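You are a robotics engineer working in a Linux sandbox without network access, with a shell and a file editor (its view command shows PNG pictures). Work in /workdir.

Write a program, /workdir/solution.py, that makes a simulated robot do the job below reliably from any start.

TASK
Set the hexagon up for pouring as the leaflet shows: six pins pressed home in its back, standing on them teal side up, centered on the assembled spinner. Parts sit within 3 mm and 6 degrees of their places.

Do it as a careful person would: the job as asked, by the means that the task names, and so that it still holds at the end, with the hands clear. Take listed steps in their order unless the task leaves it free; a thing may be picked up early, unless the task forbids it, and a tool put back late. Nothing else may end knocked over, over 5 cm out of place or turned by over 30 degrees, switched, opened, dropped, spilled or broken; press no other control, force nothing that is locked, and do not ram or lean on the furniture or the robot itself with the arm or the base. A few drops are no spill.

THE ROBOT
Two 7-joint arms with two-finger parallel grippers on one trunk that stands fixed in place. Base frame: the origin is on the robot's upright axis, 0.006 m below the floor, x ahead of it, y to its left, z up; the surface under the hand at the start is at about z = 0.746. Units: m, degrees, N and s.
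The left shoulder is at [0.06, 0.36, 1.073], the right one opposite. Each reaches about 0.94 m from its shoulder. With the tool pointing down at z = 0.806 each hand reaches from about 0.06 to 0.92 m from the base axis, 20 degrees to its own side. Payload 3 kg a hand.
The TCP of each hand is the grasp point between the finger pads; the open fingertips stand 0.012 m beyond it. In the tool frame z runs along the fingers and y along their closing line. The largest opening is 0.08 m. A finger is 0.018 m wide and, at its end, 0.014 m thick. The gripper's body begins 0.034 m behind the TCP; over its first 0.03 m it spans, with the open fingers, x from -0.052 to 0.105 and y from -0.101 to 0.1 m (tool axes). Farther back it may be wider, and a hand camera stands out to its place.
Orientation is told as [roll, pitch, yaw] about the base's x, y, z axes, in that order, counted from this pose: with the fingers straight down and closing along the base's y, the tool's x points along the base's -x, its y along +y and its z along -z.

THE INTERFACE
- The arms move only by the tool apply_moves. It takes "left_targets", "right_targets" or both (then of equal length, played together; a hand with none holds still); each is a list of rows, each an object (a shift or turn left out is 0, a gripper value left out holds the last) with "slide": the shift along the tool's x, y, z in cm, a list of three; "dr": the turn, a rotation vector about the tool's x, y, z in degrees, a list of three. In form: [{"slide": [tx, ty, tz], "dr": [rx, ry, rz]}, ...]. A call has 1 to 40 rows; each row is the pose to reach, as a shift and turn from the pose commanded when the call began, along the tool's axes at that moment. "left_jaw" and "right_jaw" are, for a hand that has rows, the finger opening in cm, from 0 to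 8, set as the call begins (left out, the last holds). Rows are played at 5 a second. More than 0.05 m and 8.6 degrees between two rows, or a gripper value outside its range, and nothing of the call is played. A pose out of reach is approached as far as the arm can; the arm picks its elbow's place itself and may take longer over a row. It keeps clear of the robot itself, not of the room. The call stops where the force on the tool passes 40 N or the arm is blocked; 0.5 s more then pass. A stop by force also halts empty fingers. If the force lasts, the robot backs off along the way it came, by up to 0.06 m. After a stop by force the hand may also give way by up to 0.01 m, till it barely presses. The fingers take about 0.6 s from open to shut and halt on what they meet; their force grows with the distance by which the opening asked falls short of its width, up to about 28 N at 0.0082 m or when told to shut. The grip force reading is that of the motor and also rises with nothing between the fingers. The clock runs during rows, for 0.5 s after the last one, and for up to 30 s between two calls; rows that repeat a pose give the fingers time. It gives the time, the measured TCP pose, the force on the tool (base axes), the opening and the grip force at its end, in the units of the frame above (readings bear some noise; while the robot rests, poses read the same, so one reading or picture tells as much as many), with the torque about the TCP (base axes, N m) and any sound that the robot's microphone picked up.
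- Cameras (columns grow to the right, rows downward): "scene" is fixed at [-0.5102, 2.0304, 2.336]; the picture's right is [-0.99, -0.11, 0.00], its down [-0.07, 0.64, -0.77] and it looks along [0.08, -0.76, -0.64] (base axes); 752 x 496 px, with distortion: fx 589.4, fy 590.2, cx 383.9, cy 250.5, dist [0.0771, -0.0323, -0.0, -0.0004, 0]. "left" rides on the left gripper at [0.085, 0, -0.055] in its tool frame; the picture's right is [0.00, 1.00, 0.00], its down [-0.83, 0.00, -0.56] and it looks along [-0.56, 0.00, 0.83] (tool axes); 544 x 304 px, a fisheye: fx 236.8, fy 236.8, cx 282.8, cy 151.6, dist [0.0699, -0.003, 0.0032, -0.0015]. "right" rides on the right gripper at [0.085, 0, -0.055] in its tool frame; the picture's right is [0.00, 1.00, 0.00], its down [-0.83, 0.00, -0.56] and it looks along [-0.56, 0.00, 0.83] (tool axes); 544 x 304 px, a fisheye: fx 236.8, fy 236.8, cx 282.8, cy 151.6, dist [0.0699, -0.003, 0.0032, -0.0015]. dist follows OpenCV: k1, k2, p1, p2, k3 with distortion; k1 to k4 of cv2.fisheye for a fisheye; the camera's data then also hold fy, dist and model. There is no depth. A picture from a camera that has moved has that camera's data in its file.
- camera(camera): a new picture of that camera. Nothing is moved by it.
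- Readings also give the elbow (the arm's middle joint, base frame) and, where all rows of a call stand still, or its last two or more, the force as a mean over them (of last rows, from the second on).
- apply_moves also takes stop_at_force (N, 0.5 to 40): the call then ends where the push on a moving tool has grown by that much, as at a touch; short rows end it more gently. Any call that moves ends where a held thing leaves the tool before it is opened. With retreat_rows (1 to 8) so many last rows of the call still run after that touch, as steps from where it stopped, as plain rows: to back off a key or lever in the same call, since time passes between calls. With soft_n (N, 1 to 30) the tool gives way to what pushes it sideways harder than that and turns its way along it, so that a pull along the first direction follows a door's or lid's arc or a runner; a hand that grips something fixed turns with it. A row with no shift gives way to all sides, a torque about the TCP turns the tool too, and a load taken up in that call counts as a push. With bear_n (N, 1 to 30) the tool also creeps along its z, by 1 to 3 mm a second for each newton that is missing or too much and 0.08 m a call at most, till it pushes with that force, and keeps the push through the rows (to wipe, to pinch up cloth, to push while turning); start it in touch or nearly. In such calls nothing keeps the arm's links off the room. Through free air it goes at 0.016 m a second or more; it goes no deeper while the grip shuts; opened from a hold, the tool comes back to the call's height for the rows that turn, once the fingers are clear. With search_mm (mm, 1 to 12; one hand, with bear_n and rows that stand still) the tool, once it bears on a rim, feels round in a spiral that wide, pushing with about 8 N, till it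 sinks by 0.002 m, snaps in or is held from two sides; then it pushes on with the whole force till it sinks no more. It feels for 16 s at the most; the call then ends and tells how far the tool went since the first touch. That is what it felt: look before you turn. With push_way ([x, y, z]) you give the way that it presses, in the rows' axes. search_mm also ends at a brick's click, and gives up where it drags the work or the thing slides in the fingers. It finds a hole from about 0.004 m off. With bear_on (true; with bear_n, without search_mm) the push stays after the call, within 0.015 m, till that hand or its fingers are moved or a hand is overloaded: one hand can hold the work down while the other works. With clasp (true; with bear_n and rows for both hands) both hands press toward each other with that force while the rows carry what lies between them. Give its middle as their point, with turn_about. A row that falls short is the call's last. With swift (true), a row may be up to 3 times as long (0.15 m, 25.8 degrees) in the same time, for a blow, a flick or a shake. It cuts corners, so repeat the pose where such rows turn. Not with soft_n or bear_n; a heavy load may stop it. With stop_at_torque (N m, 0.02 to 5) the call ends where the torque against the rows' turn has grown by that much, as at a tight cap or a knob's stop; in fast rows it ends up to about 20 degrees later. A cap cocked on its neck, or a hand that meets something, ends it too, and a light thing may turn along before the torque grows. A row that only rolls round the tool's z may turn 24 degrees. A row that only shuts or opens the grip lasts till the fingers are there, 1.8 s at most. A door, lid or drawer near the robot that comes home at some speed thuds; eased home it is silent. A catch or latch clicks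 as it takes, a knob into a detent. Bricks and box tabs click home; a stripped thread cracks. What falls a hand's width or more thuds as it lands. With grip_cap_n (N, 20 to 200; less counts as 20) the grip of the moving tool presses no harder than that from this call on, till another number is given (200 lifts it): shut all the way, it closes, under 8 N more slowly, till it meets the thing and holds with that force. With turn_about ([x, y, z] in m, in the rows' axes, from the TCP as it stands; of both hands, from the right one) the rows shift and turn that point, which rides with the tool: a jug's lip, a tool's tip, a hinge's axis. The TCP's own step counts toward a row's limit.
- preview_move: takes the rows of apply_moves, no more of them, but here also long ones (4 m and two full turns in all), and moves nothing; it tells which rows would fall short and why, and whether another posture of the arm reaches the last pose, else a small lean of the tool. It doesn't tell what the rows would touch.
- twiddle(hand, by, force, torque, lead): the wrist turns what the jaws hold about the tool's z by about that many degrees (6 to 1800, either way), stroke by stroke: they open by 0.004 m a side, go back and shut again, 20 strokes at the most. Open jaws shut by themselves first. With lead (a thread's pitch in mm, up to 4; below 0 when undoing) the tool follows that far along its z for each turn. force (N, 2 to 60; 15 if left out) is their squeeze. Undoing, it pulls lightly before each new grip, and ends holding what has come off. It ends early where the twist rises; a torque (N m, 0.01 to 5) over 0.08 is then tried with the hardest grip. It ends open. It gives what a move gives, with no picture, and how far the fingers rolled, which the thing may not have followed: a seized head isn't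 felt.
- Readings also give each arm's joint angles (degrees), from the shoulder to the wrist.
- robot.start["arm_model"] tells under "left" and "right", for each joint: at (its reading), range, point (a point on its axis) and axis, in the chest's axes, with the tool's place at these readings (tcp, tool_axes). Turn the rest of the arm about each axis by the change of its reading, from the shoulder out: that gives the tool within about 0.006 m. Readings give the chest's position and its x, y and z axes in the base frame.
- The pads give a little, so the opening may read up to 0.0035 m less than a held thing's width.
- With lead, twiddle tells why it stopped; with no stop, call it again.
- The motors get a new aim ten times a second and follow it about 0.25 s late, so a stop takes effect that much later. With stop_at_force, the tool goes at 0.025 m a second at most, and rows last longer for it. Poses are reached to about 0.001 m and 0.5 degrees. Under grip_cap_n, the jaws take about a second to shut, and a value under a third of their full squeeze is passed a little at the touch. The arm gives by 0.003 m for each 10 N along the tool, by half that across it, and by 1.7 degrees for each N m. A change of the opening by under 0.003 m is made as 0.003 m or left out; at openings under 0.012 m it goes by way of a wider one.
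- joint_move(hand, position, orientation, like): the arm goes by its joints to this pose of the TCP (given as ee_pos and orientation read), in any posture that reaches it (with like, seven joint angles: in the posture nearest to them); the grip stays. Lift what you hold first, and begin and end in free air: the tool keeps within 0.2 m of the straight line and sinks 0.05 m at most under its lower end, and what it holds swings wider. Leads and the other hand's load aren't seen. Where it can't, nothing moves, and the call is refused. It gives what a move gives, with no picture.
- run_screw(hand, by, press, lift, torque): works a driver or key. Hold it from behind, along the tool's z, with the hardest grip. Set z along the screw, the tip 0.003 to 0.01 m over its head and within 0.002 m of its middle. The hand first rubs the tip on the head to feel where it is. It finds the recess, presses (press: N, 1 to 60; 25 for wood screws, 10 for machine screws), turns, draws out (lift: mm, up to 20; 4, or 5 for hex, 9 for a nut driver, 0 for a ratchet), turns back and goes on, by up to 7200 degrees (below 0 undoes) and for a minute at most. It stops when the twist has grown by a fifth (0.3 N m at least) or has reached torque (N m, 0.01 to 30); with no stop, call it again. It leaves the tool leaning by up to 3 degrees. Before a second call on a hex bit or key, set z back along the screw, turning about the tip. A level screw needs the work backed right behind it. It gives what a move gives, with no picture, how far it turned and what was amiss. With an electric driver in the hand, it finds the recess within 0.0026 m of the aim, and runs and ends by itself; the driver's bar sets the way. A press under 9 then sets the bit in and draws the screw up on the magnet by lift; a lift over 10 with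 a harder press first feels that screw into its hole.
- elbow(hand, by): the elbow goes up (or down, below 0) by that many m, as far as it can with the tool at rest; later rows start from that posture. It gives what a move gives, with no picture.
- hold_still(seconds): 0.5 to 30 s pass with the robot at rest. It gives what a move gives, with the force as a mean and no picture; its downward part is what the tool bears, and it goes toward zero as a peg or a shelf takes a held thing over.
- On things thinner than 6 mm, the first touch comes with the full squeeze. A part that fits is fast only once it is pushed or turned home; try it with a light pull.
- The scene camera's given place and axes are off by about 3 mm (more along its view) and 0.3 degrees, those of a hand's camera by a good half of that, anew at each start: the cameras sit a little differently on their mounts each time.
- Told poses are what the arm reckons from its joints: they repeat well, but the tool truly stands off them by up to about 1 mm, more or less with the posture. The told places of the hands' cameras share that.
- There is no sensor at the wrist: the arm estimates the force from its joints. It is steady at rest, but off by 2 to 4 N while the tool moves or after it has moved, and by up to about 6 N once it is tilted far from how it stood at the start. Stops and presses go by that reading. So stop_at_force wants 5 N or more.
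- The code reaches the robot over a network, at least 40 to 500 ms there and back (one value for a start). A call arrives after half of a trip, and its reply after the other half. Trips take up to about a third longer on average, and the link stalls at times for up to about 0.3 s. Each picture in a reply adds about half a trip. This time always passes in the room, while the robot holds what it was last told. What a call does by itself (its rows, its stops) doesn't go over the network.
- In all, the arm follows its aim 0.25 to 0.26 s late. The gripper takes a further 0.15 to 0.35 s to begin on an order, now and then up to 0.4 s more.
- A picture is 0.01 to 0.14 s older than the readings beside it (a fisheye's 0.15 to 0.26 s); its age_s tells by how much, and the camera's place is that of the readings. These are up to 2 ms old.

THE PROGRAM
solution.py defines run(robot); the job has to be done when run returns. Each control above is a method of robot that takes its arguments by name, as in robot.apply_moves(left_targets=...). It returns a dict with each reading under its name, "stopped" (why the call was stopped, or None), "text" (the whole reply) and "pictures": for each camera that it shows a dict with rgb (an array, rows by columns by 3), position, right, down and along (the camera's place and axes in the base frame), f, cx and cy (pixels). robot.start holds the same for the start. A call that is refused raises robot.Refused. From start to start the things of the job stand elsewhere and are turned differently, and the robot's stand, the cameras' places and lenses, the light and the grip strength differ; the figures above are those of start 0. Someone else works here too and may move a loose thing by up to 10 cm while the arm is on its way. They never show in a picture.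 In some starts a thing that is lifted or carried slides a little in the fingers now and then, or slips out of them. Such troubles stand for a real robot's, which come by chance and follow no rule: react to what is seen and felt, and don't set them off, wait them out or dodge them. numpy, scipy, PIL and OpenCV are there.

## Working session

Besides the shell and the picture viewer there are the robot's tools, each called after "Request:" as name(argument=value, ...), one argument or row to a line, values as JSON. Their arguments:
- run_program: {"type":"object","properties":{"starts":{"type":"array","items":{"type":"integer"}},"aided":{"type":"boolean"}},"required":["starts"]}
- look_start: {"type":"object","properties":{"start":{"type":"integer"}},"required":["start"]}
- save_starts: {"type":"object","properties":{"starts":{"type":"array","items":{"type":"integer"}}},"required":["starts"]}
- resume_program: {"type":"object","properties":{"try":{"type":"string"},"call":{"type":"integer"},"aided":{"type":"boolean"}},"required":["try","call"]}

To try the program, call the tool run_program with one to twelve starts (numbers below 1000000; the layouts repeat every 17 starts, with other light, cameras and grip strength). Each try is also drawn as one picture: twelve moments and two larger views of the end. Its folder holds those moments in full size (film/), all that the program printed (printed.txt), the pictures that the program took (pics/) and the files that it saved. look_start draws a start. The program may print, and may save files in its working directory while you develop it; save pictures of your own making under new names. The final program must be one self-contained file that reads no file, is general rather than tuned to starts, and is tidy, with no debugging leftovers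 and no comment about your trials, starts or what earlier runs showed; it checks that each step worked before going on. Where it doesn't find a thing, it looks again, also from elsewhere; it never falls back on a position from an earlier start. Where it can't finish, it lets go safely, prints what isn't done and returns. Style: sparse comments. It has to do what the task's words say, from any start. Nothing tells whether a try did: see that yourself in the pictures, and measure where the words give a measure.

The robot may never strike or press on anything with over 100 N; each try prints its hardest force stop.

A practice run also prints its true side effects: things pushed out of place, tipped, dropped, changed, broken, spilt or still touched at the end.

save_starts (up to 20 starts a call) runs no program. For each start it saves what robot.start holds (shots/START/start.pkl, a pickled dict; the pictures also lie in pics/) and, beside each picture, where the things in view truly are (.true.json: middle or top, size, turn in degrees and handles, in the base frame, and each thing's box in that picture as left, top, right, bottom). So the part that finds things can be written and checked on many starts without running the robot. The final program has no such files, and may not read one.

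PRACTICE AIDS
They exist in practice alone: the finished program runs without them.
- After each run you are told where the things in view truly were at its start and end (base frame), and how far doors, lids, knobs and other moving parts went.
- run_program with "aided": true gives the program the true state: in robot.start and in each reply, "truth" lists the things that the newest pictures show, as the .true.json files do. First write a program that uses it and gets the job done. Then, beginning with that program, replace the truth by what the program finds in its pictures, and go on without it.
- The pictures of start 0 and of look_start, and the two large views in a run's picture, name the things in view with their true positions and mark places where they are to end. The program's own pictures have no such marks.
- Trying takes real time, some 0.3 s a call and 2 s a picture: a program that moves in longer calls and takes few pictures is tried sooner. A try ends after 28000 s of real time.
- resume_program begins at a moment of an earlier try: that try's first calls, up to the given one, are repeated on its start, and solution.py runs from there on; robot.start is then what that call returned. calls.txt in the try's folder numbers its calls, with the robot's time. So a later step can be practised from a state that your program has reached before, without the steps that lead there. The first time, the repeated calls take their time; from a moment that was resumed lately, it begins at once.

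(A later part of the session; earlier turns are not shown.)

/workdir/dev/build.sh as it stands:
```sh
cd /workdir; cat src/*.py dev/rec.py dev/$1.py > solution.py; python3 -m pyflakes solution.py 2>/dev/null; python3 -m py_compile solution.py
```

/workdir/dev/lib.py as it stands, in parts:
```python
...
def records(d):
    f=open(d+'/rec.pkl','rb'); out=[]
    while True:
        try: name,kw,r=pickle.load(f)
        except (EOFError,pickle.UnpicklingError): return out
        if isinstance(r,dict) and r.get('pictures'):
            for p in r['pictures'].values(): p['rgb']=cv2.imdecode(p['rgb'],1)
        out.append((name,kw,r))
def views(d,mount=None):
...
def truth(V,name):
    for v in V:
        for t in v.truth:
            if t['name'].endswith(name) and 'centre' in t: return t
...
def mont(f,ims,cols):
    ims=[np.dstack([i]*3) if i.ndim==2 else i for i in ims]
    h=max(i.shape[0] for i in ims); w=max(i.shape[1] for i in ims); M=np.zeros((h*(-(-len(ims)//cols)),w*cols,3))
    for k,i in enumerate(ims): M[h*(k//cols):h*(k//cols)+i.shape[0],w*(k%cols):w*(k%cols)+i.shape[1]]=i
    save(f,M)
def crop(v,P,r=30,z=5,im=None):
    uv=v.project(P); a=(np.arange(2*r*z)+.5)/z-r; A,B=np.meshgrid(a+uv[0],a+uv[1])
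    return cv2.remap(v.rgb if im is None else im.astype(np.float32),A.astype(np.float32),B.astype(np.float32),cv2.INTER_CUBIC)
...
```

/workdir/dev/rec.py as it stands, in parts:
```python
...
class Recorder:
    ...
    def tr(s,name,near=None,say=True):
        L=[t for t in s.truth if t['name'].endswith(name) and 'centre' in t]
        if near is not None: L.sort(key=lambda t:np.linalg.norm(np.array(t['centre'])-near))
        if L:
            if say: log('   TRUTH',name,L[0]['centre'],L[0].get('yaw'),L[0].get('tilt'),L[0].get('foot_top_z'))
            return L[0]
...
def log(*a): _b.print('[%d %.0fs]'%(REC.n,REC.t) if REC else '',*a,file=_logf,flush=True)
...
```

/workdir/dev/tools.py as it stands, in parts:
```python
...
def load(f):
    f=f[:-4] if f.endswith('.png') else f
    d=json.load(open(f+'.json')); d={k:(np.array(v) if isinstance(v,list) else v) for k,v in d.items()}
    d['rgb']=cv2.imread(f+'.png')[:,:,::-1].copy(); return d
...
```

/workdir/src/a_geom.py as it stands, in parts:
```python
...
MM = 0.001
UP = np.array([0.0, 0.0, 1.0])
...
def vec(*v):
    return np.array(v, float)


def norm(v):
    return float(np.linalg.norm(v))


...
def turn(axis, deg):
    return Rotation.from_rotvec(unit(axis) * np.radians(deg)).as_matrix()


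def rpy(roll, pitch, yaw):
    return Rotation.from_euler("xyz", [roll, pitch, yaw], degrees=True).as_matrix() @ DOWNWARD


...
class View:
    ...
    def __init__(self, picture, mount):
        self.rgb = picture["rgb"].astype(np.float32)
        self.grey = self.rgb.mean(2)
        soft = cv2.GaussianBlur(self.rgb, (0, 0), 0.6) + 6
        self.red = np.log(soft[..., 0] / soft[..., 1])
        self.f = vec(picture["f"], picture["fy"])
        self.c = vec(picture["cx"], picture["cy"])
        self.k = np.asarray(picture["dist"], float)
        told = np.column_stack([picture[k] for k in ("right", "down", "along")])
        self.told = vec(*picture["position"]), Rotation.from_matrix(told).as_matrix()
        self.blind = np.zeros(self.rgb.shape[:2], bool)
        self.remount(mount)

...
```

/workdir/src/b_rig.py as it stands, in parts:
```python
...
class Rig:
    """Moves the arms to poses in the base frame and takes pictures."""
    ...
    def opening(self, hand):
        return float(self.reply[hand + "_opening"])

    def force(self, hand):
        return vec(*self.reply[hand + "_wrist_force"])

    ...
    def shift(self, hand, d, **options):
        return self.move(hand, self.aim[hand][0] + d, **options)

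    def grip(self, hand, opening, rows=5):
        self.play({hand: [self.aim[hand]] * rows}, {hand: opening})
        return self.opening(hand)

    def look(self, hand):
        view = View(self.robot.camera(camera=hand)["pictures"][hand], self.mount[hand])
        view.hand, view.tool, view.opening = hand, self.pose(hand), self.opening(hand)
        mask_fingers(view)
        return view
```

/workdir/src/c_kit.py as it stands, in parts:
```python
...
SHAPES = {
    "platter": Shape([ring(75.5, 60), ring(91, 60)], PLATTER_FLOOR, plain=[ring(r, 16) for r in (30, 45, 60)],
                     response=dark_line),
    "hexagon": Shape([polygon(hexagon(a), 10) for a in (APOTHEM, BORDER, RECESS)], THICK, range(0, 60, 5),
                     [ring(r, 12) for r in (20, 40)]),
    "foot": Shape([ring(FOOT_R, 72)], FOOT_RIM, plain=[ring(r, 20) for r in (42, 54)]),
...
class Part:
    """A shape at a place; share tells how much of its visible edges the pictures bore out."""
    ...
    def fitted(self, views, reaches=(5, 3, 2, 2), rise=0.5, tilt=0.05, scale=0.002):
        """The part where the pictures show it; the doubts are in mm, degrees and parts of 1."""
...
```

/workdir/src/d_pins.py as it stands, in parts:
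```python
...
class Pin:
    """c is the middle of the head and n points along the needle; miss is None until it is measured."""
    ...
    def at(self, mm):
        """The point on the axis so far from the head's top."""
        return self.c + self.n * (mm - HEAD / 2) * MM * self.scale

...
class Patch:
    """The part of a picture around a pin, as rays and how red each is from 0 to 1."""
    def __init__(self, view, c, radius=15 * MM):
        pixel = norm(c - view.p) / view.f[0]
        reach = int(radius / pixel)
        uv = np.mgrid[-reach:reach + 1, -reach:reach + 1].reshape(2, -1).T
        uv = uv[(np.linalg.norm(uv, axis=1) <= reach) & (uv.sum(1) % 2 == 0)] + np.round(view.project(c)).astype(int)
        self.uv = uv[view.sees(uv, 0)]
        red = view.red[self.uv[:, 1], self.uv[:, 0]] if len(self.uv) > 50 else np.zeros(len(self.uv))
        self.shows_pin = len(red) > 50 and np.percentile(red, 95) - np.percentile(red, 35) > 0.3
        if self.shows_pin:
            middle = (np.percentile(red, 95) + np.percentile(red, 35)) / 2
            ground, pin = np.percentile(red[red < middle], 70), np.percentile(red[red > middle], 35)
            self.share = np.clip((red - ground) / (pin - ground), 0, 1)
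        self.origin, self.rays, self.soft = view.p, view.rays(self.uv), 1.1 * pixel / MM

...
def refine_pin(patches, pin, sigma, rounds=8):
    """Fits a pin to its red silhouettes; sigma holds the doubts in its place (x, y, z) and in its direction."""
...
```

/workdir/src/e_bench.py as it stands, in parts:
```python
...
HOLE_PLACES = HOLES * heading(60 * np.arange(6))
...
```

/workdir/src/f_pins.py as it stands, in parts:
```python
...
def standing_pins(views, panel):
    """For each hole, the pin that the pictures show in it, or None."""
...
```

Request:
run_program(
  starts=[0,18],
  aided=true,
)

```text
start 0: the program ran to its end; ended at 760 s after 380 calls; force stops 7, the hardest at 51 N; side effects: none; picture: runs/017_start0/film.png
truly, at the start (base frame, m): spinner foot middle [0.563, 0.016, 0.774], turned -97.0 degrees; small turntable disc middle [0.417, 0.054, 0.775], turned 82.0 degrees; round drip platter middle [0.599, 0.313, 0.775], turned -97.0 degrees; small hexagon panel middle [0.549, -0.219, 0.762], turned -150.0 degrees; jumbo pin middle [0.337, -0.095, 0.753], turned 180.0 degrees; jumbo pin middle [0.328, -0.141, 0.753], turned -95.0 degrees; jumbo pin middle [0.376, -0.2, 0.769], turned 83.0 degrees; jumbo pin middle [0.341, -0.234, 0.761], turned 128.0 degrees; jumbo pin middle [0.383, -0.323, 0.761], turned -145.0 degrees; jumbo pin middle [0.414, -0.373, 0.761], turned -145.0 degrees; spinner kit board middle [0.524, 0.021, 0.761], turned -97.0 degrees; spinner leaflet middle [0.91, -0.017, 0.879], turned -117.0 degrees
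truly, at the end (base frame, m): spinner foot middle [0.563, 0.016, 0.774], turned -97.0 degrees; small turntable disc middle [0.417, 0.054, 0.775], turned 82.0 degrees; round drip platter middle [0.599, 0.313, 0.775], turned -97.0 degrees; small hexagon panel middle [0.545, -0.217, 0.762], turned -149.0 degrees; jumbo pin middle [0.473, -0.259, 0.777], turned 80.0 degrees; jumbo pin middle [0.472, -0.176, 0.774], turned 89.0 degrees; jumbo pin middle [0.546, -0.3, 0.774], turned 62.0 degrees; jumbo pin middle [0.544, -0.134, 0.774], turned 64.0 degrees; jumbo pin middle [0.616, -0.175, 0.778], turned 28.0 degrees; jumbo pin middle [0.465, -0.08, 0.761], turned 78.0 degrees

start 18: the program ran to its end; ended at 238 s after 117 calls; force stops 0; side effects: none; picture: runs/017_start18/film.png
truly, at the start (base frame, m): spinner foot middle [0.532, 0.108, 0.757], turned 16.0 degrees; small turntable disc middle [0.473, 0.274, 0.758], turned -83.0 degrees; round drip platter middle [0.591, 0.434, 0.758], turned -83.0 degrees; small hexagon panel middle [0.735, -0.141, 0.746], turned -8.0 degrees; jumbo pin middle [0.437, -0.032, 0.737], turned 158.0 degrees; jumbo pin middle [0.539, -0.066, 0.744], turned 100.0 degrees; jumbo pin middle [0.473, -0.111, 0.744], turned 143.0 degrees; jumbo pin middle [0.532, -0.136, 0.744], turned 130.0 degrees; jumbo pin middle [0.555, -0.192, 0.744], turned 87.0 degrees; jumbo pin middle [0.504, -0.257, 0.744], turned 26.0 degrees; spinner kit board middle [0.588, 0.142, 0.744], turned -83.0 degrees
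truly, at the end (base frame, m): spinner foot middle [0.532, 0.108, 0.757], turned 16.0 degrees; small turntable disc middle [0.473, 0.274, 0.758], turned -83.0 degrees; round drip platter middle [0.591, 0.434, 0.758], turned -83.0 degrees; small hexagon panel middle [0.729, -0.137, 0.746], turned -7.0 degrees; jumbo pin middle [0.437, -0.032, 0.737], turned 158.0 degrees; jumbo pin middle [0.538, -0.066, 0.744], turned -180.0 degrees; jumbo pin middle [0.472, -0.112, 0.744], turned -136.0 degrees; jumbo pin middle [0.531, -0.137, 0.744], turned -149.0 degrees; jumbo pin middle [0.553, -0.192, 0.744], turned 167.0 degrees; jumbo pin middle [0.505, -0.258, 0.744], turned -54.0 degrees; rumpled yellow t-shirt middle [0.698, 0.709, 0.766], its own corners (two of the hem, then the upper outer ends) [[0.69, 0.788, 0.732], [0.709, 0.717, 0.732], [0.612, 0.651, 0.731], [0.775, 0.773, 0.731]], the middle of its top edge [0.696, 0.626, 0.735], 19% lying open
```

```bash
cd /workdir; cat runs/017_start18/log.txt | cut -c1-250; echo; grep -v "  hole" runs/017_start0/log.txt | cut -c1-250
```

```text
[26 55s] survey 0.7364872425273872 0.9731247334815762 {'left': array([-0.0014,  0.0003, -0.0014, -0.0017,  0.0014,  0.0007]), 'right': array([-0.0004, -0.0006, -0.0009,  0.0017,  0.0008, -0.0018])} [array([ 0.528, -0.131,  0.745]), array([ 0.555, -0.
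[26 55s] CHECKPOINT survey
[39 90s] TROUBLE the fingers did not get a proper hold
[61 133s] TROUBLE the fingers did not get a proper hold
[84 177s] TROUBLE the fingers did not get a proper hold
[107 221s] TROUBLE the fingers did not get a proper hold
[117 238s] [0.437, -0.032, 0.737] 92 [0.729, 0.744]
[117 238s] [0.538, -0.066, 0.744] 92 [0.736, 0.752]
[117 238s] [0.472, -0.112, 0.744] 92 [0.736, 0.752]
[117 238s] [0.531, -0.137, 0.744] 92 [0.736, 0.752]
[117 238s] [0.553, -0.192, 0.744] 92 [0.736, 0.752]
[117 238s] [0.505, -0.258, 0.744] 92 [0.736, 0.752]
[117 238s]    TRUTH panel [0.731, -0.139, 0.746] -7.0 0 [0.738, 0.754]
[117 238s] CHECKPOINT pins

[26 50s] survey 0.7533731851809687 1.0011448418034985 {'left': array([-0.001 ,  0.0016, -0.0005, -0.0025,  0.0025,  0.0015]), 'right': array([ 0.0044,  0.0014, -0.0008,  0.0014, -0.0005,  0.0006])} [array([ 0.383, -0.325,  0.762]), array([ 0.34 , -0.
[26 50s] CHECKPOINT survey
[35 76s] examined left [ 0.3831 -0.325   0.7624] (array([ 0.385 , -0.3272,  0.7585]), array([-0.4042,  0.9147,  0.    ]), 0.02)
[50 106s] examined left [ 0.4668 -0.0781  0.7604] (array([ 0.4827, -0.0699,  0.7625]), array([-0.6699, -0.7407,  0.0505]), 0.02)
[62 134s] handover [ 3.  -0.6  2. ] [0.05 0.02 1.  ] 0.19
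[72 156s] hover [-1.9 -0.4  1.9] [-0.03  0.07  1.  ] 0.16 hex [-0.4  0.1  0.7] 0.99
[74 157s] hover [-1.7  0.1  1.5] [-0.08 -0.    1.  ] 0.16 hex [-0.5  0.4  0.7] 1.0
[77 164s] proud -0.1 [-2.7 -0.7 20.4] False
[85 181s] examined left [ 0.3405 -0.2371  0.7624] (array([ 0.337 , -0.2354,  0.7626]), array([0.8952, 0.4436, 0.0432]), 0.04)
[100 208s] examined left [ 0.4668 -0.0781  0.7604] (array([ 0.4665, -0.0778,  0.7624]), array([0.907 , 0.4201, 0.0285]), 0.03)
[112 235s] handover [ 2.3 -0.9  2.1] [-0.03  0.    1.  ] 0.16
[122 256s] hover [-0.6  0.1 -0.2] [-0.   -0.02  1.  ] 0.01 hex [ 0.5 -1.1  0.9] 0.96
[125 262s]    stopped: stopped in row 14 (right hand): the force on the tool passed its limit at 51 N (the readings are from after the stop); the commanded pose is now the m
[125 262s] proud -2.7 [-0.5 -2.   1.7] True
[127 265s]    stopped: stopped in row 4 (right hand): the force on the tool passed its limit at 40 N (the readings are from after the stop); the commanded pose is now the me
[133 278s] examined left [ 0.3333 -0.1496  0.7624] (array([ 0.3242, -0.1414,  0.7556]), array([0.94  , 0.3327, 0.0757]), 0.03)
[141 296s]    stopped: stopped in row 7 (left hand): the force on the tool changed by as much as was asked; the commanded pose now lies on the row's line, as far along as th
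[148 306s] examined left [ 0.4668 -0.0781  0.7604] (array([ 0.4668, -0.0746,  0.7621]), array([0.8472, 0.5311, 0.0117]), 0.02)
[160 333s] handover [ 1.7 -0.7  2.3] [0.01 0.01 1.  ] 0.17
[170 353s] hover [-1.2 -0.2 -0.6] [0.04 0.   1.  ] 0.01 hex [-0.3  1.5 -0.4] 1.0
[173 359s]    stopped: stopped in row 13 (right hand): the force on the tool passed its limit at 46 N (the readings are from after the stop); the commanded pose is now the m
[173 359s] proud -3.1 [ 0.7 -2.   2.2] True
[175 363s]    stopped: stopped in row 4 (right hand): the force on the tool passed its limit at 40 N (the readings are from after the stop); the commanded pose is now the me
[181 376s] examined left [ 0.3372 -0.0899  0.7624] (array([ 0.3354, -0.0995,  0.754 ]), array([0.2103, 0.9761, 0.0546]), 0.02)
[196 405s] examined left [ 0.4668 -0.0781  0.7604] (array([ 0.4627, -0.079 ,  0.762 ]), array([0.2263, 0.974 , 0.0111]), 0.03)
[208 428s] handover [1.7 1.1 2.1] [-0.03  0.01  1.  ] 0.16
[218 448s] hover [-2.  -0.2  1.7] [-0.05  0.06  1.  ] 0.06 hex [-1.5  1.4  0. ] 0.97
[220 450s] hover [ 0.2 -0.5 -0.7] [-0.03  0.01  1.  ] 0.02 hex [-1.5  1.1 -0.2] 0.95
[223 456s]    stopped: stopped in row 13 (right hand): the force on the tool passed its limit at 40 N (the readings are from after the stop); the commanded pose is now the m
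[223 456s] proud -1.9 [-0.7 -0.3 -0.7] False
[225 459s]    stopped: stopped in row 4 (right hand): the force on the tool passed its limit at 44 N (the readings are from after the stop); the commanded pose is now the me
[230 466s] examined right [ 0.4112 -0.3705  0.7584] (array([ 0.4109, -0.3701,  0.7612]), array([ 0.7259, -0.6852,  0.0594]), 0.02)
[246 498s] examined left [ 0.4668 -0.0781  0.7604] (array([ 0.467 , -0.0775,  0.7623]), array([0.8481, 0.5292, 0.0259]), 0.02)
[249 505s]    stopped: stopped in row 4 (left hand): the force on the tool changed by as much as was asked; the commanded pose now lies on the row's line, as far along as th
[249 505s] TROUBLE something is in the way of the fingers
[263 529s] examined right [ 0.376  -0.199   0.7713] (array([ 0.3767, -0.2005,  0.7681]), array([-0.0711,  0.1826, -0.9806]), 0.27)
[268 540s] examined left [ 0.3767 -0.2005  0.7681] (array([ 0.3759, -0.199 ,  0.7713]), array([-0., -0., -1.]), 0.01)
[272 545s] examined left [ 0.467  -0.0775  0.7623] (array([ 0.4669, -0.0777,  0.7626]), array([0.8162, 0.577 , 0.0288]), 0.02)
[284 571s] handover [3.7 0.1 2.6] [-0.07 -0.01  1.  ] 0.03
[294 590s] hover [-0.6 -0.5  0.8] [-0.03  0.    1.  ] 0.14 hex [ 0.3 -0.   0.7] 0.98
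[296 594s]    stopped: stopped in row 8 (right hand): the force on the tool passed its limit at 47 N (the readings are from after the stop); the commanded pose is now the me
[296 594s] proud 15.7 [-0.2 -2.3  5.1] False
[303 606s] hover [-2.6  0.2 -1.9] [-0.11 -0.04  0.99] 0.3 hex [-0.2 -0.   0.3] 0.9
[305 607s] hover [-3.  -1.4  0.3] [-0.23  0.09  0.97] 0.14 hex [-0.3 -0.1  0.4] 0.89
[307 609s] hover [-1.2 -2.1  1.2] [-0.36  0.19  0.92] 0.11 hex [-0.2  0.4  0.2] 0.87
[307 609s] TROUBLE the pin did not go into its hole
[327 647s] examined left [ 0.4866 -0.1706  0.7624] None
[332 660s] examined right [ 0.3759 -0.199   0.7713] (array([ 0.3768, -0.2008,  0.7713]), array([-0., -0., -1.]), 0.28)
[336 667s]    stopped: stopped in row 7 (right hand): the force on the tool changed by as much as was asked; the commanded pose now lies on the row's line, as far along as t
[340 674s] hover [-0.3 -0.8  0. ] [-0.01  0.03  1.  ] 0.03 hex [0.4 0.6 0.6] 0.91
[343 680s] proud -4.6 [-2.9 -4.8 15.5] True
[351 695s] examined left [ 0.4597 -0.079   0.7624] (array([ 0.4604, -0.0785,  0.7623]), array([ 0.9738, -0.204 ,  0.1002]), 0.02)
[355 705s] TROUBLE something is in the way of the fingers
[370 736s] examined left [ 0.4604 -0.0785  0.7623] (array([ 0.4607, -0.0786,  0.7611]), array([ 0.9761, -0.1992,  0.0872]), 0.03)
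[374 746s] TROUBLE something is in the way of the fingers
[380 760s] [0.473, -0.259, 0.777] 0 [0.765, 0.789]
[380 760s] [0.472, -0.176, 0.774] 0 [0.762, 0.786]
[380 760s] [0.546, -0.3, 0.774] 0 [0.762, 0.786]
[380 760s] [0.544, -0.134, 0.774] 0 [0.762, 0.786]
[380 760s] [0.616, -0.175, 0.778] 0 [0.766, 0.79]
[380 760s] [0.465, -0.08, 0.761] 92 [0.751, 0.77]
[380 760s]    TRUTH panel [0.545, -0.217, 0.762] -149.0 0 [0.754, 0.771]
[380 760s] CHECKPOINT pins
```

```bash
cd /workdir && cat > dev/show.py <<'E'
import sys
exec(open('/workdir/dev/lib.py').read())
d=sys.argv[1]; R=records(d)
for rng in sys.argv[2:]:
    h={'l':'left','r':'right'}[rng[0]]; a,b=map(int,rng[1:].split('-'))
    for n in range(a,b+1):
        name,kw,r=R[n]
        if name=='camera': print(n,'camera',kw['camera']); continue
        if not isinstance(r,dict) or h+'_ee_pos' not in r: print(n,name,str(r)[:200]); continue
        T=kw.get(h+'_targets')
        print(n,len(T) if T else '-',np.round(T[-1]['slide'],2) if T else '',{k:round(v,2) for k,v in kw.items() if 'targets' not in k},r[h+'_ee_pos'],r[h+'_orientation'],'F',r[h+'_wrist_force'],'op',r[h+'_opening'],r[h+'_gripper_force'],(r['stopped'] or '')[:90], 'SNAP'*('snap' in r['text']))
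    print()
E
python3 dev/show.py runs/017_start0 r72-80 r122-128 r293-297 l246-250; python3 dev/show.py runs/017_start18 r34-40
```

```text
72 camera right
73 3 [ 0.17  0.   -0.2 ] {} [0.6204, -0.1784, 0.8113] [-0.1, 1.7, 3.1] F [1.0, 0.9, 1.6] op 0.0125 28.2  
74 camera right
75 5 [-0.    0.04  1.63] {} [0.6193, -0.1782, 0.7946] [-0.1, 1.7, 3.1] F [-0.2, 0.5, -0.4] op 0.0125 28.2  
76 2 [-0.04  0.07 -0.05] {} [0.6203, -0.177, 0.7954] [-0.1, 1.7, 3.1] F [0.0, -1.0, 0.4] op 0.0125 27.6  
77 14 [-0.06 -0.    2.  ] {'stop_at_force': 30} [0.6224, -0.1766, 0.7844] [0.0, 1.3, 3.1] F [-2.7, -0.7, 20.4] op 0.0125 28.2  
78 4 [-0.21  0.01 -0.9 ] {} [0.6224, -0.1776, 0.7845] [0.0, 1.3, 3.1] F [0.1, -0.4, 1.6] op 0.0125 27.7  
79 4 [0. 0. 0.] {'right_jaw': 2.4} [0.6224, -0.1775, 0.7845] [0.0, 1.3, 3.1] F [0.2, 0.0, 1.5] op 0.0242 0.0  
80 4 [ 0.07  0.   -3.  ] {} [0.6222, -0.1771, 0.8143] [0.0, 1.3, 3.1] F [1.3, -1.1, -0.8] op 0.0242 0.2  

122 camera right
123 5 [ 0.08 -0.08  1.61] {} [0.5492, -0.1366, 0.7932] [-0.2, 0.2, 69.7] F [2.0, -2.6, 1.1] op 0.0125 27.7  
124 2 [-0.04 -0.01 -0.07] {} [0.5494, -0.1359, 0.7943] [-0.2, 0.3, 69.7] F [1.9, 1.0, -0.2] op 0.0125 27.8  
125 14 [-0. -0.  2.] {'stop_at_force': 30} [0.5494, -0.136, 0.7809] [-0.1, 0.2, 69.7] F [-0.5, -2.0, 1.7] op 0.0125 27.8 stopped in row 14 (right hand): the force on the tool passed its limit at 51 N (the readin SNAP
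126 2 [0. 0. 0.] {} [0.5494, -0.136, 0.7811] [-0.1, 0.2, 69.7] F [-1.8, -3.0, 3.5] op 0.0125 28.0  
127 4 [0. 0. 0.] {'right_jaw': 2.4} [0.5491, -0.1364, 0.7825] [-0.1, 0.2, 69.7] F [1.2, -1.6, 0.3] op 0.0242 0.0 stopped in row 4 (right hand): the force on the tool passed its limit at 40 N (the reading 
128 4 [ 0.01 -0.01 -3.  ] {} [0.5489, -0.1364, 0.8117] [-0.1, 0.2, 69.7] F [0.7, -2.1, -2.5] op 0.0242 0.0  

293 13 [ 9.76 -0.48 -3.82] {} [0.4716, -0.1772, 0.8095] [-0.1, 0.0, 69.1] F [0.7, -1.3, 1.5] op 0.0125 27.9  
294 camera right
295 5 [-0.01 -0.03  1.63] {} [0.4735, -0.1767, 0.7984] [-0.2, -0.2, 69.1] F [2.9, -3.0, 19.4] op 0.0121 28.3  
296 14 [ 0. -0.  2.] {'stop_at_force': 30} [0.4732, -0.1756, 0.7979] [0.0, -0.2, 69.2] F [-0.2, -2.3, 5.1] op 0.0121 28.0 stopped in row 8 (right hand): the force on the tool passed its limit at 47 N (the reading 
297 4 [ 0.16  0.03 -1.23] {} [0.4722, -0.177, 0.8087] [-0.1, -0.2, 69.2] F [0.7, -1.4, 0.0] op 0.0121 27.7  

246 camera left
247 18 [3.81 5.87 1.89] {'left_jaw': 1.2} [0.4761, -0.0685, 0.804] [0.0, -0.2, -148.4] F [-1.4, -1.1, -0.8] op 0.0125 0.0  
248 5 [0. 0. 2.] {} [0.4764, -0.068, 0.7849] [-0.1, -0.2, -148.3] F [0.6, 1.0, -0.3] op 0.0125 0.1  
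249 6 [0.  0.  1.6] {'stop_at_force': 8} [0.477, -0.0684, 0.7789] [-0.1, -0.2, -148.3] F [-0.6, 0.4, 0.4] op 0.0125 0.3 stopped in row 4 (left hand): the force on the tool changed by as much as was asked; the c 
250 2 [0. 0. 0.] {} [0.4767, -0.0686, 0.7789] [-0.1, -0.2, -148.3] F [-0.8, -0.1, 0.4] op 0.0125 0.1  

34 camera right
35 5 [ 0.09  7.05 10.7 ] {'right_jaw': 3.8} [0.6777, -0.0966, 0.7921] [-0.1, 0.0, 52.8] F [-0.1, 0.5, -0.1] op 0.0383 0.0  
36 5 [ 0. -0.  2.] {} [0.6779, -0.0971, 0.7722] [0.0, 0.1, 52.7] F [-1.0, -0.2, -0.1] op 0.0383 0.0  
37 2 [-0.01  0.03  0.01] {} [0.6779, -0.0971, 0.7723] [0.0, 0.1, 52.7] F [-0.9, -0.3, -0.1] op 0.0383 0.1  
38 6 [ 0.  -0.   1.6] {'stop_at_force': 8} [0.6773, -0.0969, 0.7562] [0.0, 0.1, 52.7] F [-1.1, 0.7, -1.2] op 0.0383 0.1  
39 5 [0. 0. 0.] {'right_jaw': 0.0} [0.6773, -0.0969, 0.7564] [0.1, 0.1, 52.7] F [-1.4, 1.2, 0.2] op 0.0168 32.2  
40 -  {} [0.6773, -0.0969, 0.7564] [0.1, 0.1, 52.7] F [-1.9, 0.3, 0.6] op 0.0151 31.9  
```

```bash
cd /workdir && grep -n "hole\|TROUBLE\|proud" runs/017_start0/log.txt | cut -c1-120 | head -50; cat > dev/u9.py <<'E'
exec(open('/workdir/dev/lib.py').read())
d='runs/017_start0'; st=pickle.load(open(d+'/state_survey.pkl','rb'))
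V={v.n:v for v in views(d,st['mount'])}
ims=[]
for n in (60,62,110,112,282,284):
    v=V[n]; p,R=v.tool
    ims.append(crop(v,p+R@vec(0,-0.035 if n in(60,110,282) else 0.035,0.04),40,3))
for n in (72,122,218,294,340,303):
    v=V[n]; p,R=v.tool; ims.append(crop(v,p+R@vec(0,0,0.005),40,3))
for n in (244,246,349,351):
    ims.append(crop(V[n],vec(0.465,-0.078,0.761),40,3))
mont('m.png',ims,6)
E
python3 dev/u9.py
```

```text
8:[77 164s] proud -0.1 [-2.7 -0.7 20.4] False
14:[125 262s] proud -2.7 [-0.5 -2.   1.7] True
22:[173 359s] proud -3.1 [ 0.7 -2.   2.2] True
30:[223 456s] proud -1.9 [-0.7 -0.3 -0.7] False
35:[249 505s] TROUBLE something is in the way of the fingers
36:[259 525s]   hole [ 0.6 -0.1 10.1] 2.7 0.01
37:[259 525s]   hole [-0.4 -0.3  7.7] 1.2 0.02
38:[259 525s]   hole [ 0.2 -1.2  5.7] 6.0 0.3
39:[259 525s]   hole [ 0.4 -0.1  8.6] 0.9 0.02
46:[296 594s] proud 15.7 [-0.2 -2.3  5.1] False
47:[301 604s]   hole [-1.5 -0.  13.2] 1.0 0.02
48:[301 604s]   hole [-1.5 -1.2 10.3] 1.2 0.02
49:[301 604s]   hole [ 0.5 -2.7  5.7] 12.1 0.24
50:[301 604s]   hole [ 0.3 -0.4  8.5] 0.6 0.02
54:[307 609s] TROUBLE the pin did not go into its hole
55:[322 636s]   hole [ 1.1 -0.1  9.4] 2.0 0.01
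56:[322 636s]   hole [-0.1  0.   6.9] 1.0 0.02
57:[322 636s]   hole [ 0.3 -1.4  5.3] 5.1 0.3
58:[322 636s]   hole [ 0.  -0.3  7.7] 0.4 0.01
63:[343 680s] proud -4.6 [-2.9 -4.8 15.5] True
65:[355 705s] TROUBLE something is in the way of the fingers
66:[365 726s]   hole [ 1.5 -0.2  8.7] 2.4 0.01
67:[365 726s]   hole [0.3 0.2 6.1] 1.2 0.02
68:[365 726s]   hole [ 0.3 -1.   5.5] 2.0 0.31
69:[365 726s]   hole [-0.  -0.3  7.6] 0.6 0.01
70:[365 726s]   hole [0.1 0.3 7.4] 0.7 0.01
72:[374 746s] TROUBLE something is in the way of the fingers
```

View /workdir/m.png

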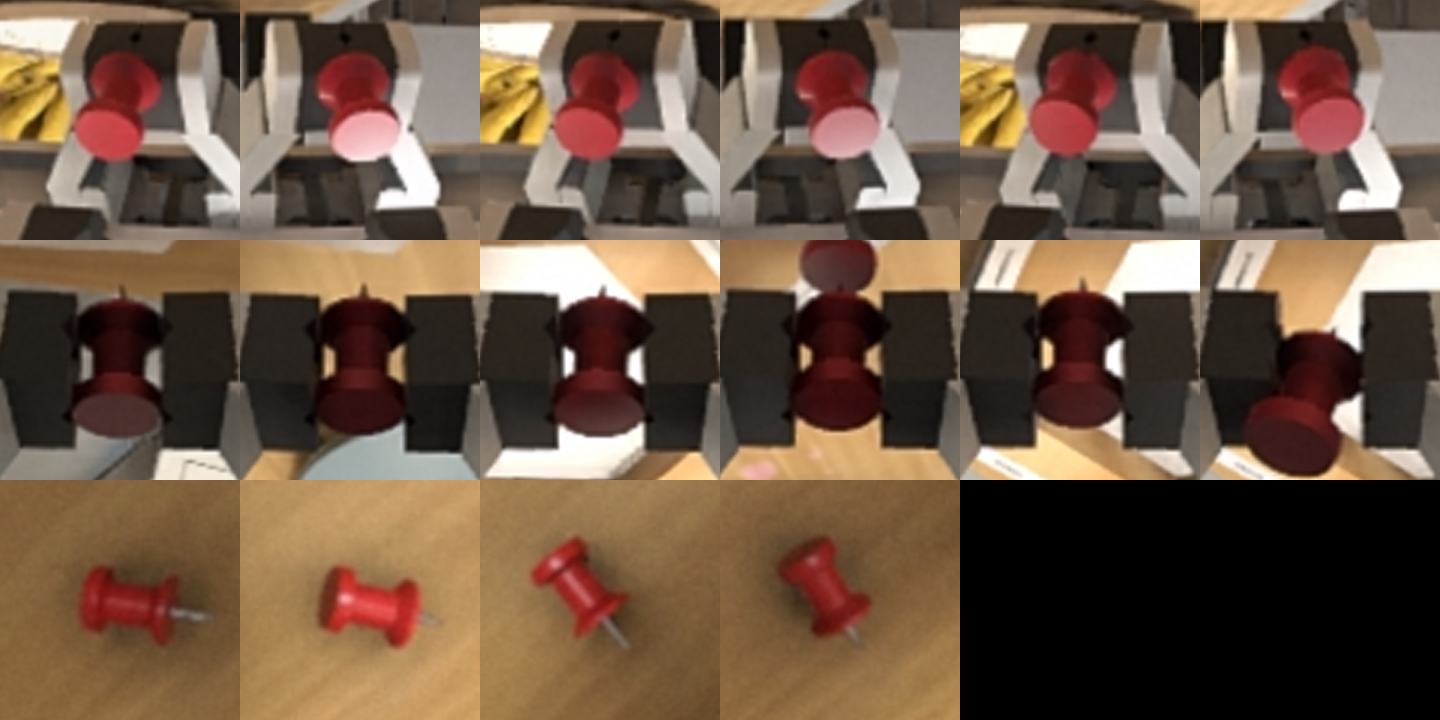

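```bash
cd /workdir && cat > dev/drift.py <<'E'
import sys
exec(open('/workdir/dev/lib.py').read())
R=records(sys.argv[1]); h=sys.argv[2]
pose=lambda r:(vec(*r[h+'_ee_pos']),rpy(*r[h+'_orientation']))
aim=pose(R[0][2]); last=None
for n,(name,kw,r) in enumerate(R):
    if name=='apply_moves' and h+'_targets' in kw and isinstance(r,dict):
        t=kw[h+'_targets'][-1]; new=(aim[0]+aim[1]@vec(*t['slide'])/100,aim[1]@Rotation.from_rotvec(t['dr'],degrees=True).as_matrix())
        p,Q=pose(r); e=(p-new[0])*1000; a=Rotation.from_matrix(Q@new[1].T).as_rotvec(degrees=True)
        if last is None or norm(e-last)>float(sys.argv[3]) or r['stopped']: print(n,len(kw[h+'_targets']),np.round(p,3),np.round(e,1),np.round(a,2),'spin %.0f'%norm(t['dr']),(r['stopped'] or '')[50:330])
        last=e
        aim=(p,Q) if r['stopped'] else new
E
python3 dev/drift.py runs/017_start0 left 1.3 | head -70
```

```text
1 1 [0.516 0.12  1.   ] [ 0.1 -0.2  0. ] [0. 0. 0.] spin 0 
39 6 [ 0.385 -0.326  0.766] [-0.2 -0.   1.7] [-0.2   0.02  0.16] spin 0 
41 4 [ 0.385 -0.325  0.794] [ 0.3  0.9 -0.4] [-0.2   0.02  0.16] spin 0 
42 10 [ 0.466 -0.077  0.788] [-0.5 -0.6  0.3] [-0.2   0.02  0.16] spin 0 
43 7 [ 0.467 -0.076  0.768] [-0.1  0.9  0.6] [-0.2   0.02  0.16] spin 0 
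94 2 [ 0.462 -0.081  0.77 ] [-0. -0.  0.] [ 0.04 -0.09 -0.  ] spin 0 
130 23 [ 0.39  -0.169  0.817] [ 0.6  0.4 -1.1] [0.13 0.07 0.09] spin 63 
141 7 [ 0.462 -0.08   0.77 ] [1.  0.6 1.6] [ 0.22 -0.03  0.01] spin 0 l changed by as much as was asked; the commanded pose now lies on the row's line, as far along as the tool got
142 2 [ 0.462 -0.08   0.77 ] [0. 0. 0.] [ 0.  -0.   0.1] spin 0 
178 21 [ 0.392 -0.107  0.817] [-2.4 -0.1 -0.5] [-0.04 -0.03 -0.14] spin 60 
213 2 [ 0.464 -0.06   0.844] [-0.8  0.2 -0.5] [ 0.   -0.07  0.17] spin 0 
216 24 [0.399 0.56  1.05 ] [-1.  -0.1  0.1] [ 0.   0.2 -0.3] spin 99 
243 21 [ 0.52  -0.084  0.814] [-6.7 -1.1 -1.7] [ 0.04  0.17 -0.26] spin 49 
249 6 [ 0.477 -0.068  0.779] [-5.7 -0.7  9.5] [-0.02  0.22 -0.26] spin 0 l changed by as much as was asked; the commanded pose now lies on the row's line, as far along as the tool got
250 2 [ 0.477 -0.069  0.779] [-0.3 -0.2  0. ] [-0.  0. -0.] spin 0 
252 28 [0.4   0.56  1.051] [0.5 0.5 1.2] [-0.2 -0.2 -0.1] spin 148 
265 24 [ 0.432 -0.22   0.823] [-1.4 -0.  -0.5] [-0.04 -0.02 -0.07] spin 62 
292 24 [0.4   0.561 1.051] [0.3 0.7 1.3] [-0.2 -0.1 -0.1] spin 99 
324 22 [ 0.532 -0.137  0.819] [-2.6 -1.4  1.5] [ 0.01  0.05 -0.2 ] spin 14 
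328 26 [0.402 0.559 1.051] [ 1.5 -0.6  1. ] [-0.2  0.  -0.1] spin 14 
348 21 [ 0.518 -0.086  0.821] [-0.7 -0.9  3.1] [-0.05 -0.17 -0.14] spin 49 
358 34 [0.4   0.561 1.051] [-0.1  0.6  1. ] [-0.2 -0.1 -0.3] spin 192 
367 21 [ 0.519 -0.085  0.821] [-0.7 -0.5  3.3] [-0.24  0.04 -0.16] spin 49 
377 34 [0.401 0.56  1.051] [0.8 0.1 1. ] [-0.  -0.1 -0.1] spin 192 
```

```bash
cd /workdir && cat > dev/ex11.py <<'E'

def run(robot):
    global REC
    REC=Recorder(robot); g=Rig(REC); h='right'
    def st(t): g.look(h); log(t,g.pose(h)[0],g.opening(h),g.force(h)); REC.tr('panel')
    try:
        st('open')
        for o in (0.028,0.025,0.022,0.019,0):
            g.grip(h,o,rows=6); st(o)
        g.shift(h,UP*0.04,step=0.01); st('up')
        REC.hold_still(seconds=3); st('later')
    except Exception: log(_tb.format_exc())
E
sh dev/build.sh ex11; head -45 runs/017_start18/calls.txt | tail -12 | cut -c1-150
```

```text
34 80.2 s camera
35 82.3 s apply_moves
36 84.0 s apply_moves
37 85.2 s apply_moves
38 87.2 s apply_moves
39 89.5 s apply_moves
40 90.6 s apply_moves
41 92.2 s apply_moves
42 93.4 s apply_moves
43 94.5 s apply_moves
44 95.7 s apply_moves
45 96.9 s apply_moves
```

Request:
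resume_program(
  try="runs/017_start18",
  call=38,
  aided=true,
)

```text
start 18: the program ran to its end; ended at 107 s after 15 calls; force stops 0; side effects: spin canvas is still touched; picture: runs/018_start18/film.png
truly, at the start (base frame, m): spinner foot middle [0.532, 0.108, 0.757], turned 16.0 degrees; small turntable disc middle [0.473, 0.274, 0.758], turned -83.0 degrees; round drip platter middle [0.591, 0.434, 0.758], turned -83.0 degrees; small hexagon panel middle [0.735, -0.141, 0.746], turned -8.0 degrees; jumbo pin middle [0.437, -0.032, 0.737], turned 158.0 degrees; jumbo pin middle [0.539, -0.066, 0.744], turned 100.0 degrees; jumbo pin middle [0.473, -0.111, 0.744], turned 143.0 degrees; jumbo pin middle [0.532, -0.136, 0.744], turned 130.0 degrees; jumbo pin middle [0.555, -0.192, 0.744], turned 87.0 degrees; jumbo pin middle [0.504, -0.257, 0.744], turned 26.0 degrees; spinner kit board middle [0.588, 0.142, 0.744], turned -83.0 degrees
truly, at the end (base frame, m): spinner foot middle [0.532, 0.108, 0.757], turned 16.0 degrees; small turntable disc middle [0.473, 0.274, 0.758], turned -83.0 degrees; round drip platter middle [0.591, 0.434, 0.758], turned -83.0 degrees; small hexagon panel middle [0.734, -0.139, 0.785], turned -7.0 degrees; jumbo pin middle [0.437, -0.032, 0.737], turned 158.0 degrees; jumbo pin middle [0.538, -0.066, 0.744], turned -180.0 degrees; jumbo pin middle [0.472, -0.112, 0.744], turned -136.0 degrees; jumbo pin middle [0.531, -0.137, 0.744], turned -149.0 degrees; jumbo pin middle [0.553, -0.192, 0.744], turned 167.0 degrees; jumbo pin middle [0.505, -0.258, 0.744], turned -54.0 degrees; spinner kit board middle [0.588, 0.142, 0.744], turned -83.0 degrees; spinner leaflet middle [0.965, 0.218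, 0.863], turned -87.0 degrees; rumpled yellow t-shirt middle [0.698, 0.709, 0.766], its own corners (two of the hem, then the upper outer ends) [[0.69, 0.788, 0.732], [0.709, 0.717, 0.732], [0.612, 0.651, 0.731], [0.775, 0.773, 0.731]], the middle of its top edge [0.696, 0.626, 0.735], 19% lying open
```

```bash
cd /workdir && cat runs/018_start18/log.txt; python3 - <<'E'
exec(open('/workdir/dev/lib.py').read())
V=views('runs/018_start18')
mont('m.png',[cv2.resize(V[i].rgb[60:300,120:440],None,fx=1.6,fy=1.6) for i in (0,2,5,7)],2)
E
```

```text
[1 0s] open [ 0.6772 -0.0971  0.7562] 0.0383 [-1.1  0.7 -1.2]
[1 0s]    TRUTH panel [0.735, -0.141, 0.746] -8.0 0 [0.738, 0.754]
[3 90s] 0.028 [ 0.6773 -0.0971  0.7564] 0.0284 [-1.3  0.6 -1.2]
[3 90s]    TRUTH panel [0.735, -0.141, 0.746] -8.0 0 [0.738, 0.754]
[5 92s] 0.025 [ 0.6774 -0.0972  0.7564] 0.0255 [-0.8  0.3 -0.8]
[5 92s]    TRUTH panel [0.734, -0.14, 0.746] -8.0 0 [0.738, 0.754]
[7 95s] 0.022 [ 0.6773 -0.0971  0.7563] 0.0226 [-1.1  0.7 -1. ]
[7 95s]    TRUTH panel [0.734, -0.14, 0.746] -7.0 0 [0.738, 0.754]
[9 97s] 0.019 [ 0.6773 -0.0972  0.7564] 0.0203 [-1.2  0.7 -1. ]
[9 97s]    TRUTH panel [0.734, -0.14, 0.746] -7.0 0 [0.738, 0.754]
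[11 100s] 0 [ 0.6773 -0.0971  0.7563] 0.0162 [-1.4  0.6 -0.4]
[11 100s]    TRUTH panel [0.734, -0.14, 0.746] -7.0 0 [0.738, 0.754]
[13 102s] up [ 0.6776 -0.0966  0.7961] 0.0148 [-1.6  0.7 -1. ]
[13 102s]    TRUTH panel [0.734, -0.139, 0.785] -7.0 0 [0.777, 0.793]
[15 106s] later [ 0.6776 -0.0966  0.7961] 0.0148 [-1.6  0.7 -1. ]
[15 106s]    TRUTH panel [0.734, -0.139, 0.785] -7.0 0 [0.777, 0.793]
```

View /workdir/m.png

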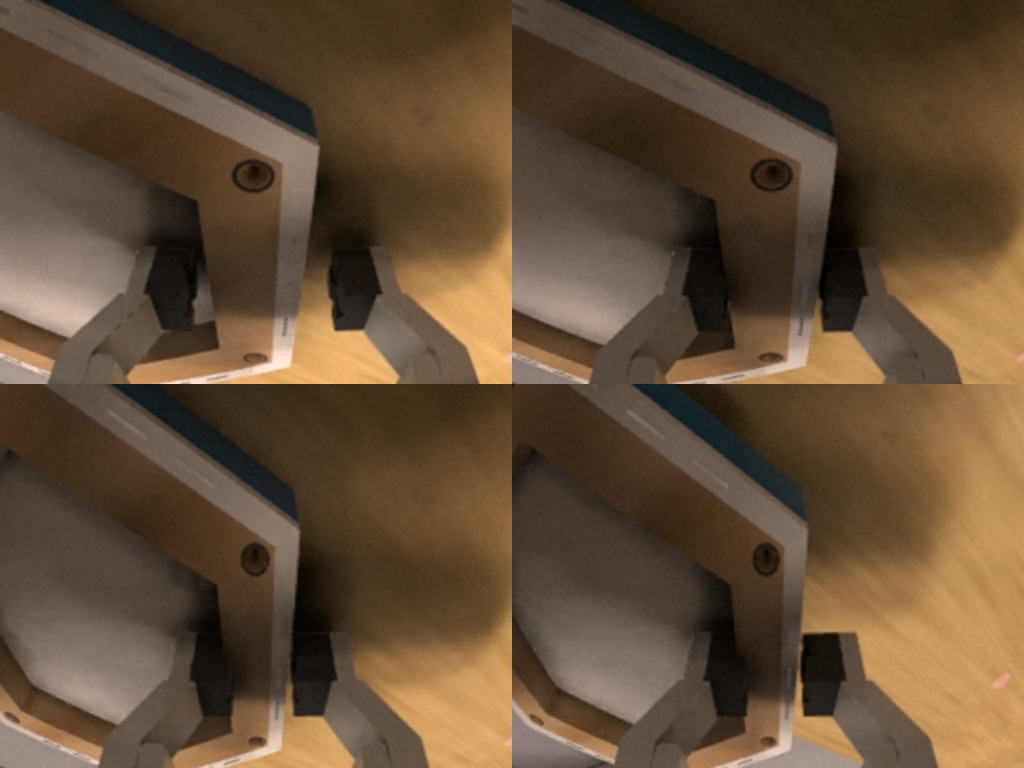

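```bash
cd /workdir && python3 - <<'E'
def sub(f,a,b,n=1):
    s=open(f).read(); assert a in s,(f,a); open(f,'w').write(s.replace(a,b))
sub('src/a_geom.py',"""        self.red = np.log(soft[..., 0] / soft[..., 1])
""","""        self.red = np.log(soft[..., 0] / soft[..., 1])
        self.rosy = cv2.erode(self.red - 0.6 * np.log(soft[..., 1] / soft[..., 2]), np.ones((3, 3), np.uint8))
""")
sub('src/d_pins.py',"""            self.share = np.clip((red - ground) / (pin - ground), 0, 1)
""","""            # A shiny face is pale, but still rosier than wood or grey.
            rosy = view.rosy[self.uv[:, 1], self.uv[:, 0]]
            rosy = (rosy - max(np.percentile(rosy[red < ground], 80), -0.05) - 0.12) / 0.12
            self.share = np.clip(np.maximum((red - ground) / (pin - ground), rosy), 0, 1)
""")
sub('src/d_pins.py',"np.percentile(rosy[red < ground], 80)","np.percentile(rosy[red <= ground], 80)")
E
cat > dev/u9.py <<'E'
exec(open('/workdir/dev/lib.py').read())
d='runs/017_start0'; st=pickle.load(open(d+'/state_survey.pkl','rb'))
V={v.n:v for v in views(d,st['mount'])}
ims=[]
def tp(v,c):
    L=[t for t in v.truth if t['name']=='jumbo pin']; t=min(L,key=lambda t:norm(vec(*t['centre'])-c)); return vec(*t['centre'])
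def pic(v,pt,c):
    im=np.zeros(v.red.shape); im[pt.uv[:,1],pt.uv[:,0]]=pt.share*255; return crop(v,c,40,3,cv2.dilate(im,np.ones((1,2))))
for n in (60,110,158,206,282):
    a,b=V[n],V[n+2]; p,R=a.tool; c=p+R@vec(0,-0.035,0.04); pin=Pin(c,R[:,2],1.0)
    for it in range(2):
        P=[Patch(v,pin.c) for v in (a,b)]; pin=refine_pin(P,pin,[3*MM]*3+[0.1]*2)
    print(n,np.round((pin.at(12)-tp(a,c))@R/MM,1),np.round(pin.n@R,2),round(pin.miss,2)); ims.append(pic(b,P[1],c))
for n in (72,122,170,218,294,340):
    v=V[n]; p,R=v.tool; pin=Pin(p+R@vec(0,0,0.004),R[:,2],1.0); P=Patch(v,pin.c,20*MM); pin=refine_pin([P],pin,[1.5*MM]*3+[0.2]*2)
    print(n,np.round((pin.at(12)-tp(v,p))@R/MM,1),np.round((pin.c-p)@R/MM,1),np.round(pin.n@R,2),round(pin.miss,2)); ims.append(pic(v,P,pin.c))
def log(*a): print(*a)
t=truth([V[322]],'panel'); H=Part(SHAPES['hexagon'],vec(*t['centre'][:2],0.7703),turn(UP,t['yaw']),1.0)
for n in (257,320,363):
    W=[V[n],V[n+2]]; h=H.fitted(W); print(h.p,h.share); standing_pins(W,h)
for v in W:
  for i in range(6): ims.append(crop(v,h.at(HOLE_PLACES[i]+8*UP),24,5))
mont('m.png',ims,6)
E
python3 dev/u9.py
```

```text
60 [ 0.5 -0.4  0.9] [-0.03  0.01  1.  ] 0.09
110 [ 0.4 -0.8  1.4] [-0.02 -0.    1.  ] 0.05
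158 [-0.1 -0.5  1.6] [0.02 0.02 1.  ] 0.05
206 [-0.  -0.7  1.2] [-0.04  0.01  1.  ] 0.04
282 [ 0.3 -0.8  0.5] [-0.06 -0.01  1.  ] 0.03
72 [ 0.1 -0.7  0.2] [-0.8 -0.6  4.2] [-0.02 -0.    1.  ] 0.02
122 [-0.4 -0.5  0.6] [-0.4 -0.   4.2] [-0.01 -0.02  1.  ] 0.01
170 [-1.5 -0.5  0.9] [-1.2 -0.2  3.9] [0.03 0.02 1.  ] 0.01
218 [-0.6 -0.3  0.8] [-0.5 -0.3  4.3] [-0.02  0.02  1.  ] 0.02
294 [ 0.2 -1.1  0.2] [ 0.4 -0.6  4.7] [-0.03  0.02  1.  ] 0.31
340 [ 1.1 -1.2 -0.8] [ 0.9 -0.6  4.4] [-0.01  0.02  1.  ] 0.01
[ 0.545 -0.218  0.77 ] 0.9610027855153204
  hole [-0.2  0.1  8.2] 1.3 0.02
  hole [-0.9  0.1  9.7] 2.1 0.02
  hole [0.3 0.1 7.4] 1.0 0.03
  hole [-0.1  0.8  6. ] 1.9 0.3
[ 0.545 -0.218  0.77 ] 0.9666666666666667
  hole [0.  0.2 7.8] 0.7 0.02
  hole [-1.1  0.1  9.3] 1.9 0.02
  hole [ 0.  -0.1  6.8] 0.8 0.03
  hole [-0.2  1.   5.6] 2.4 0.18
[ 0.545 -0.217  0.77 ] 0.975
  hole [0.2 0.3 7.4] 0.9 0.02
  hole [-0.1 -0.1  7.2] 0.9 0.02
  hole [-1.6  0.2  8.7] 1.4 0.02
  hole [-0.3 -0.3  6.1] 0.6 0.02
  hole [-0.3  0.7  5.1] 0.8 0.14
```

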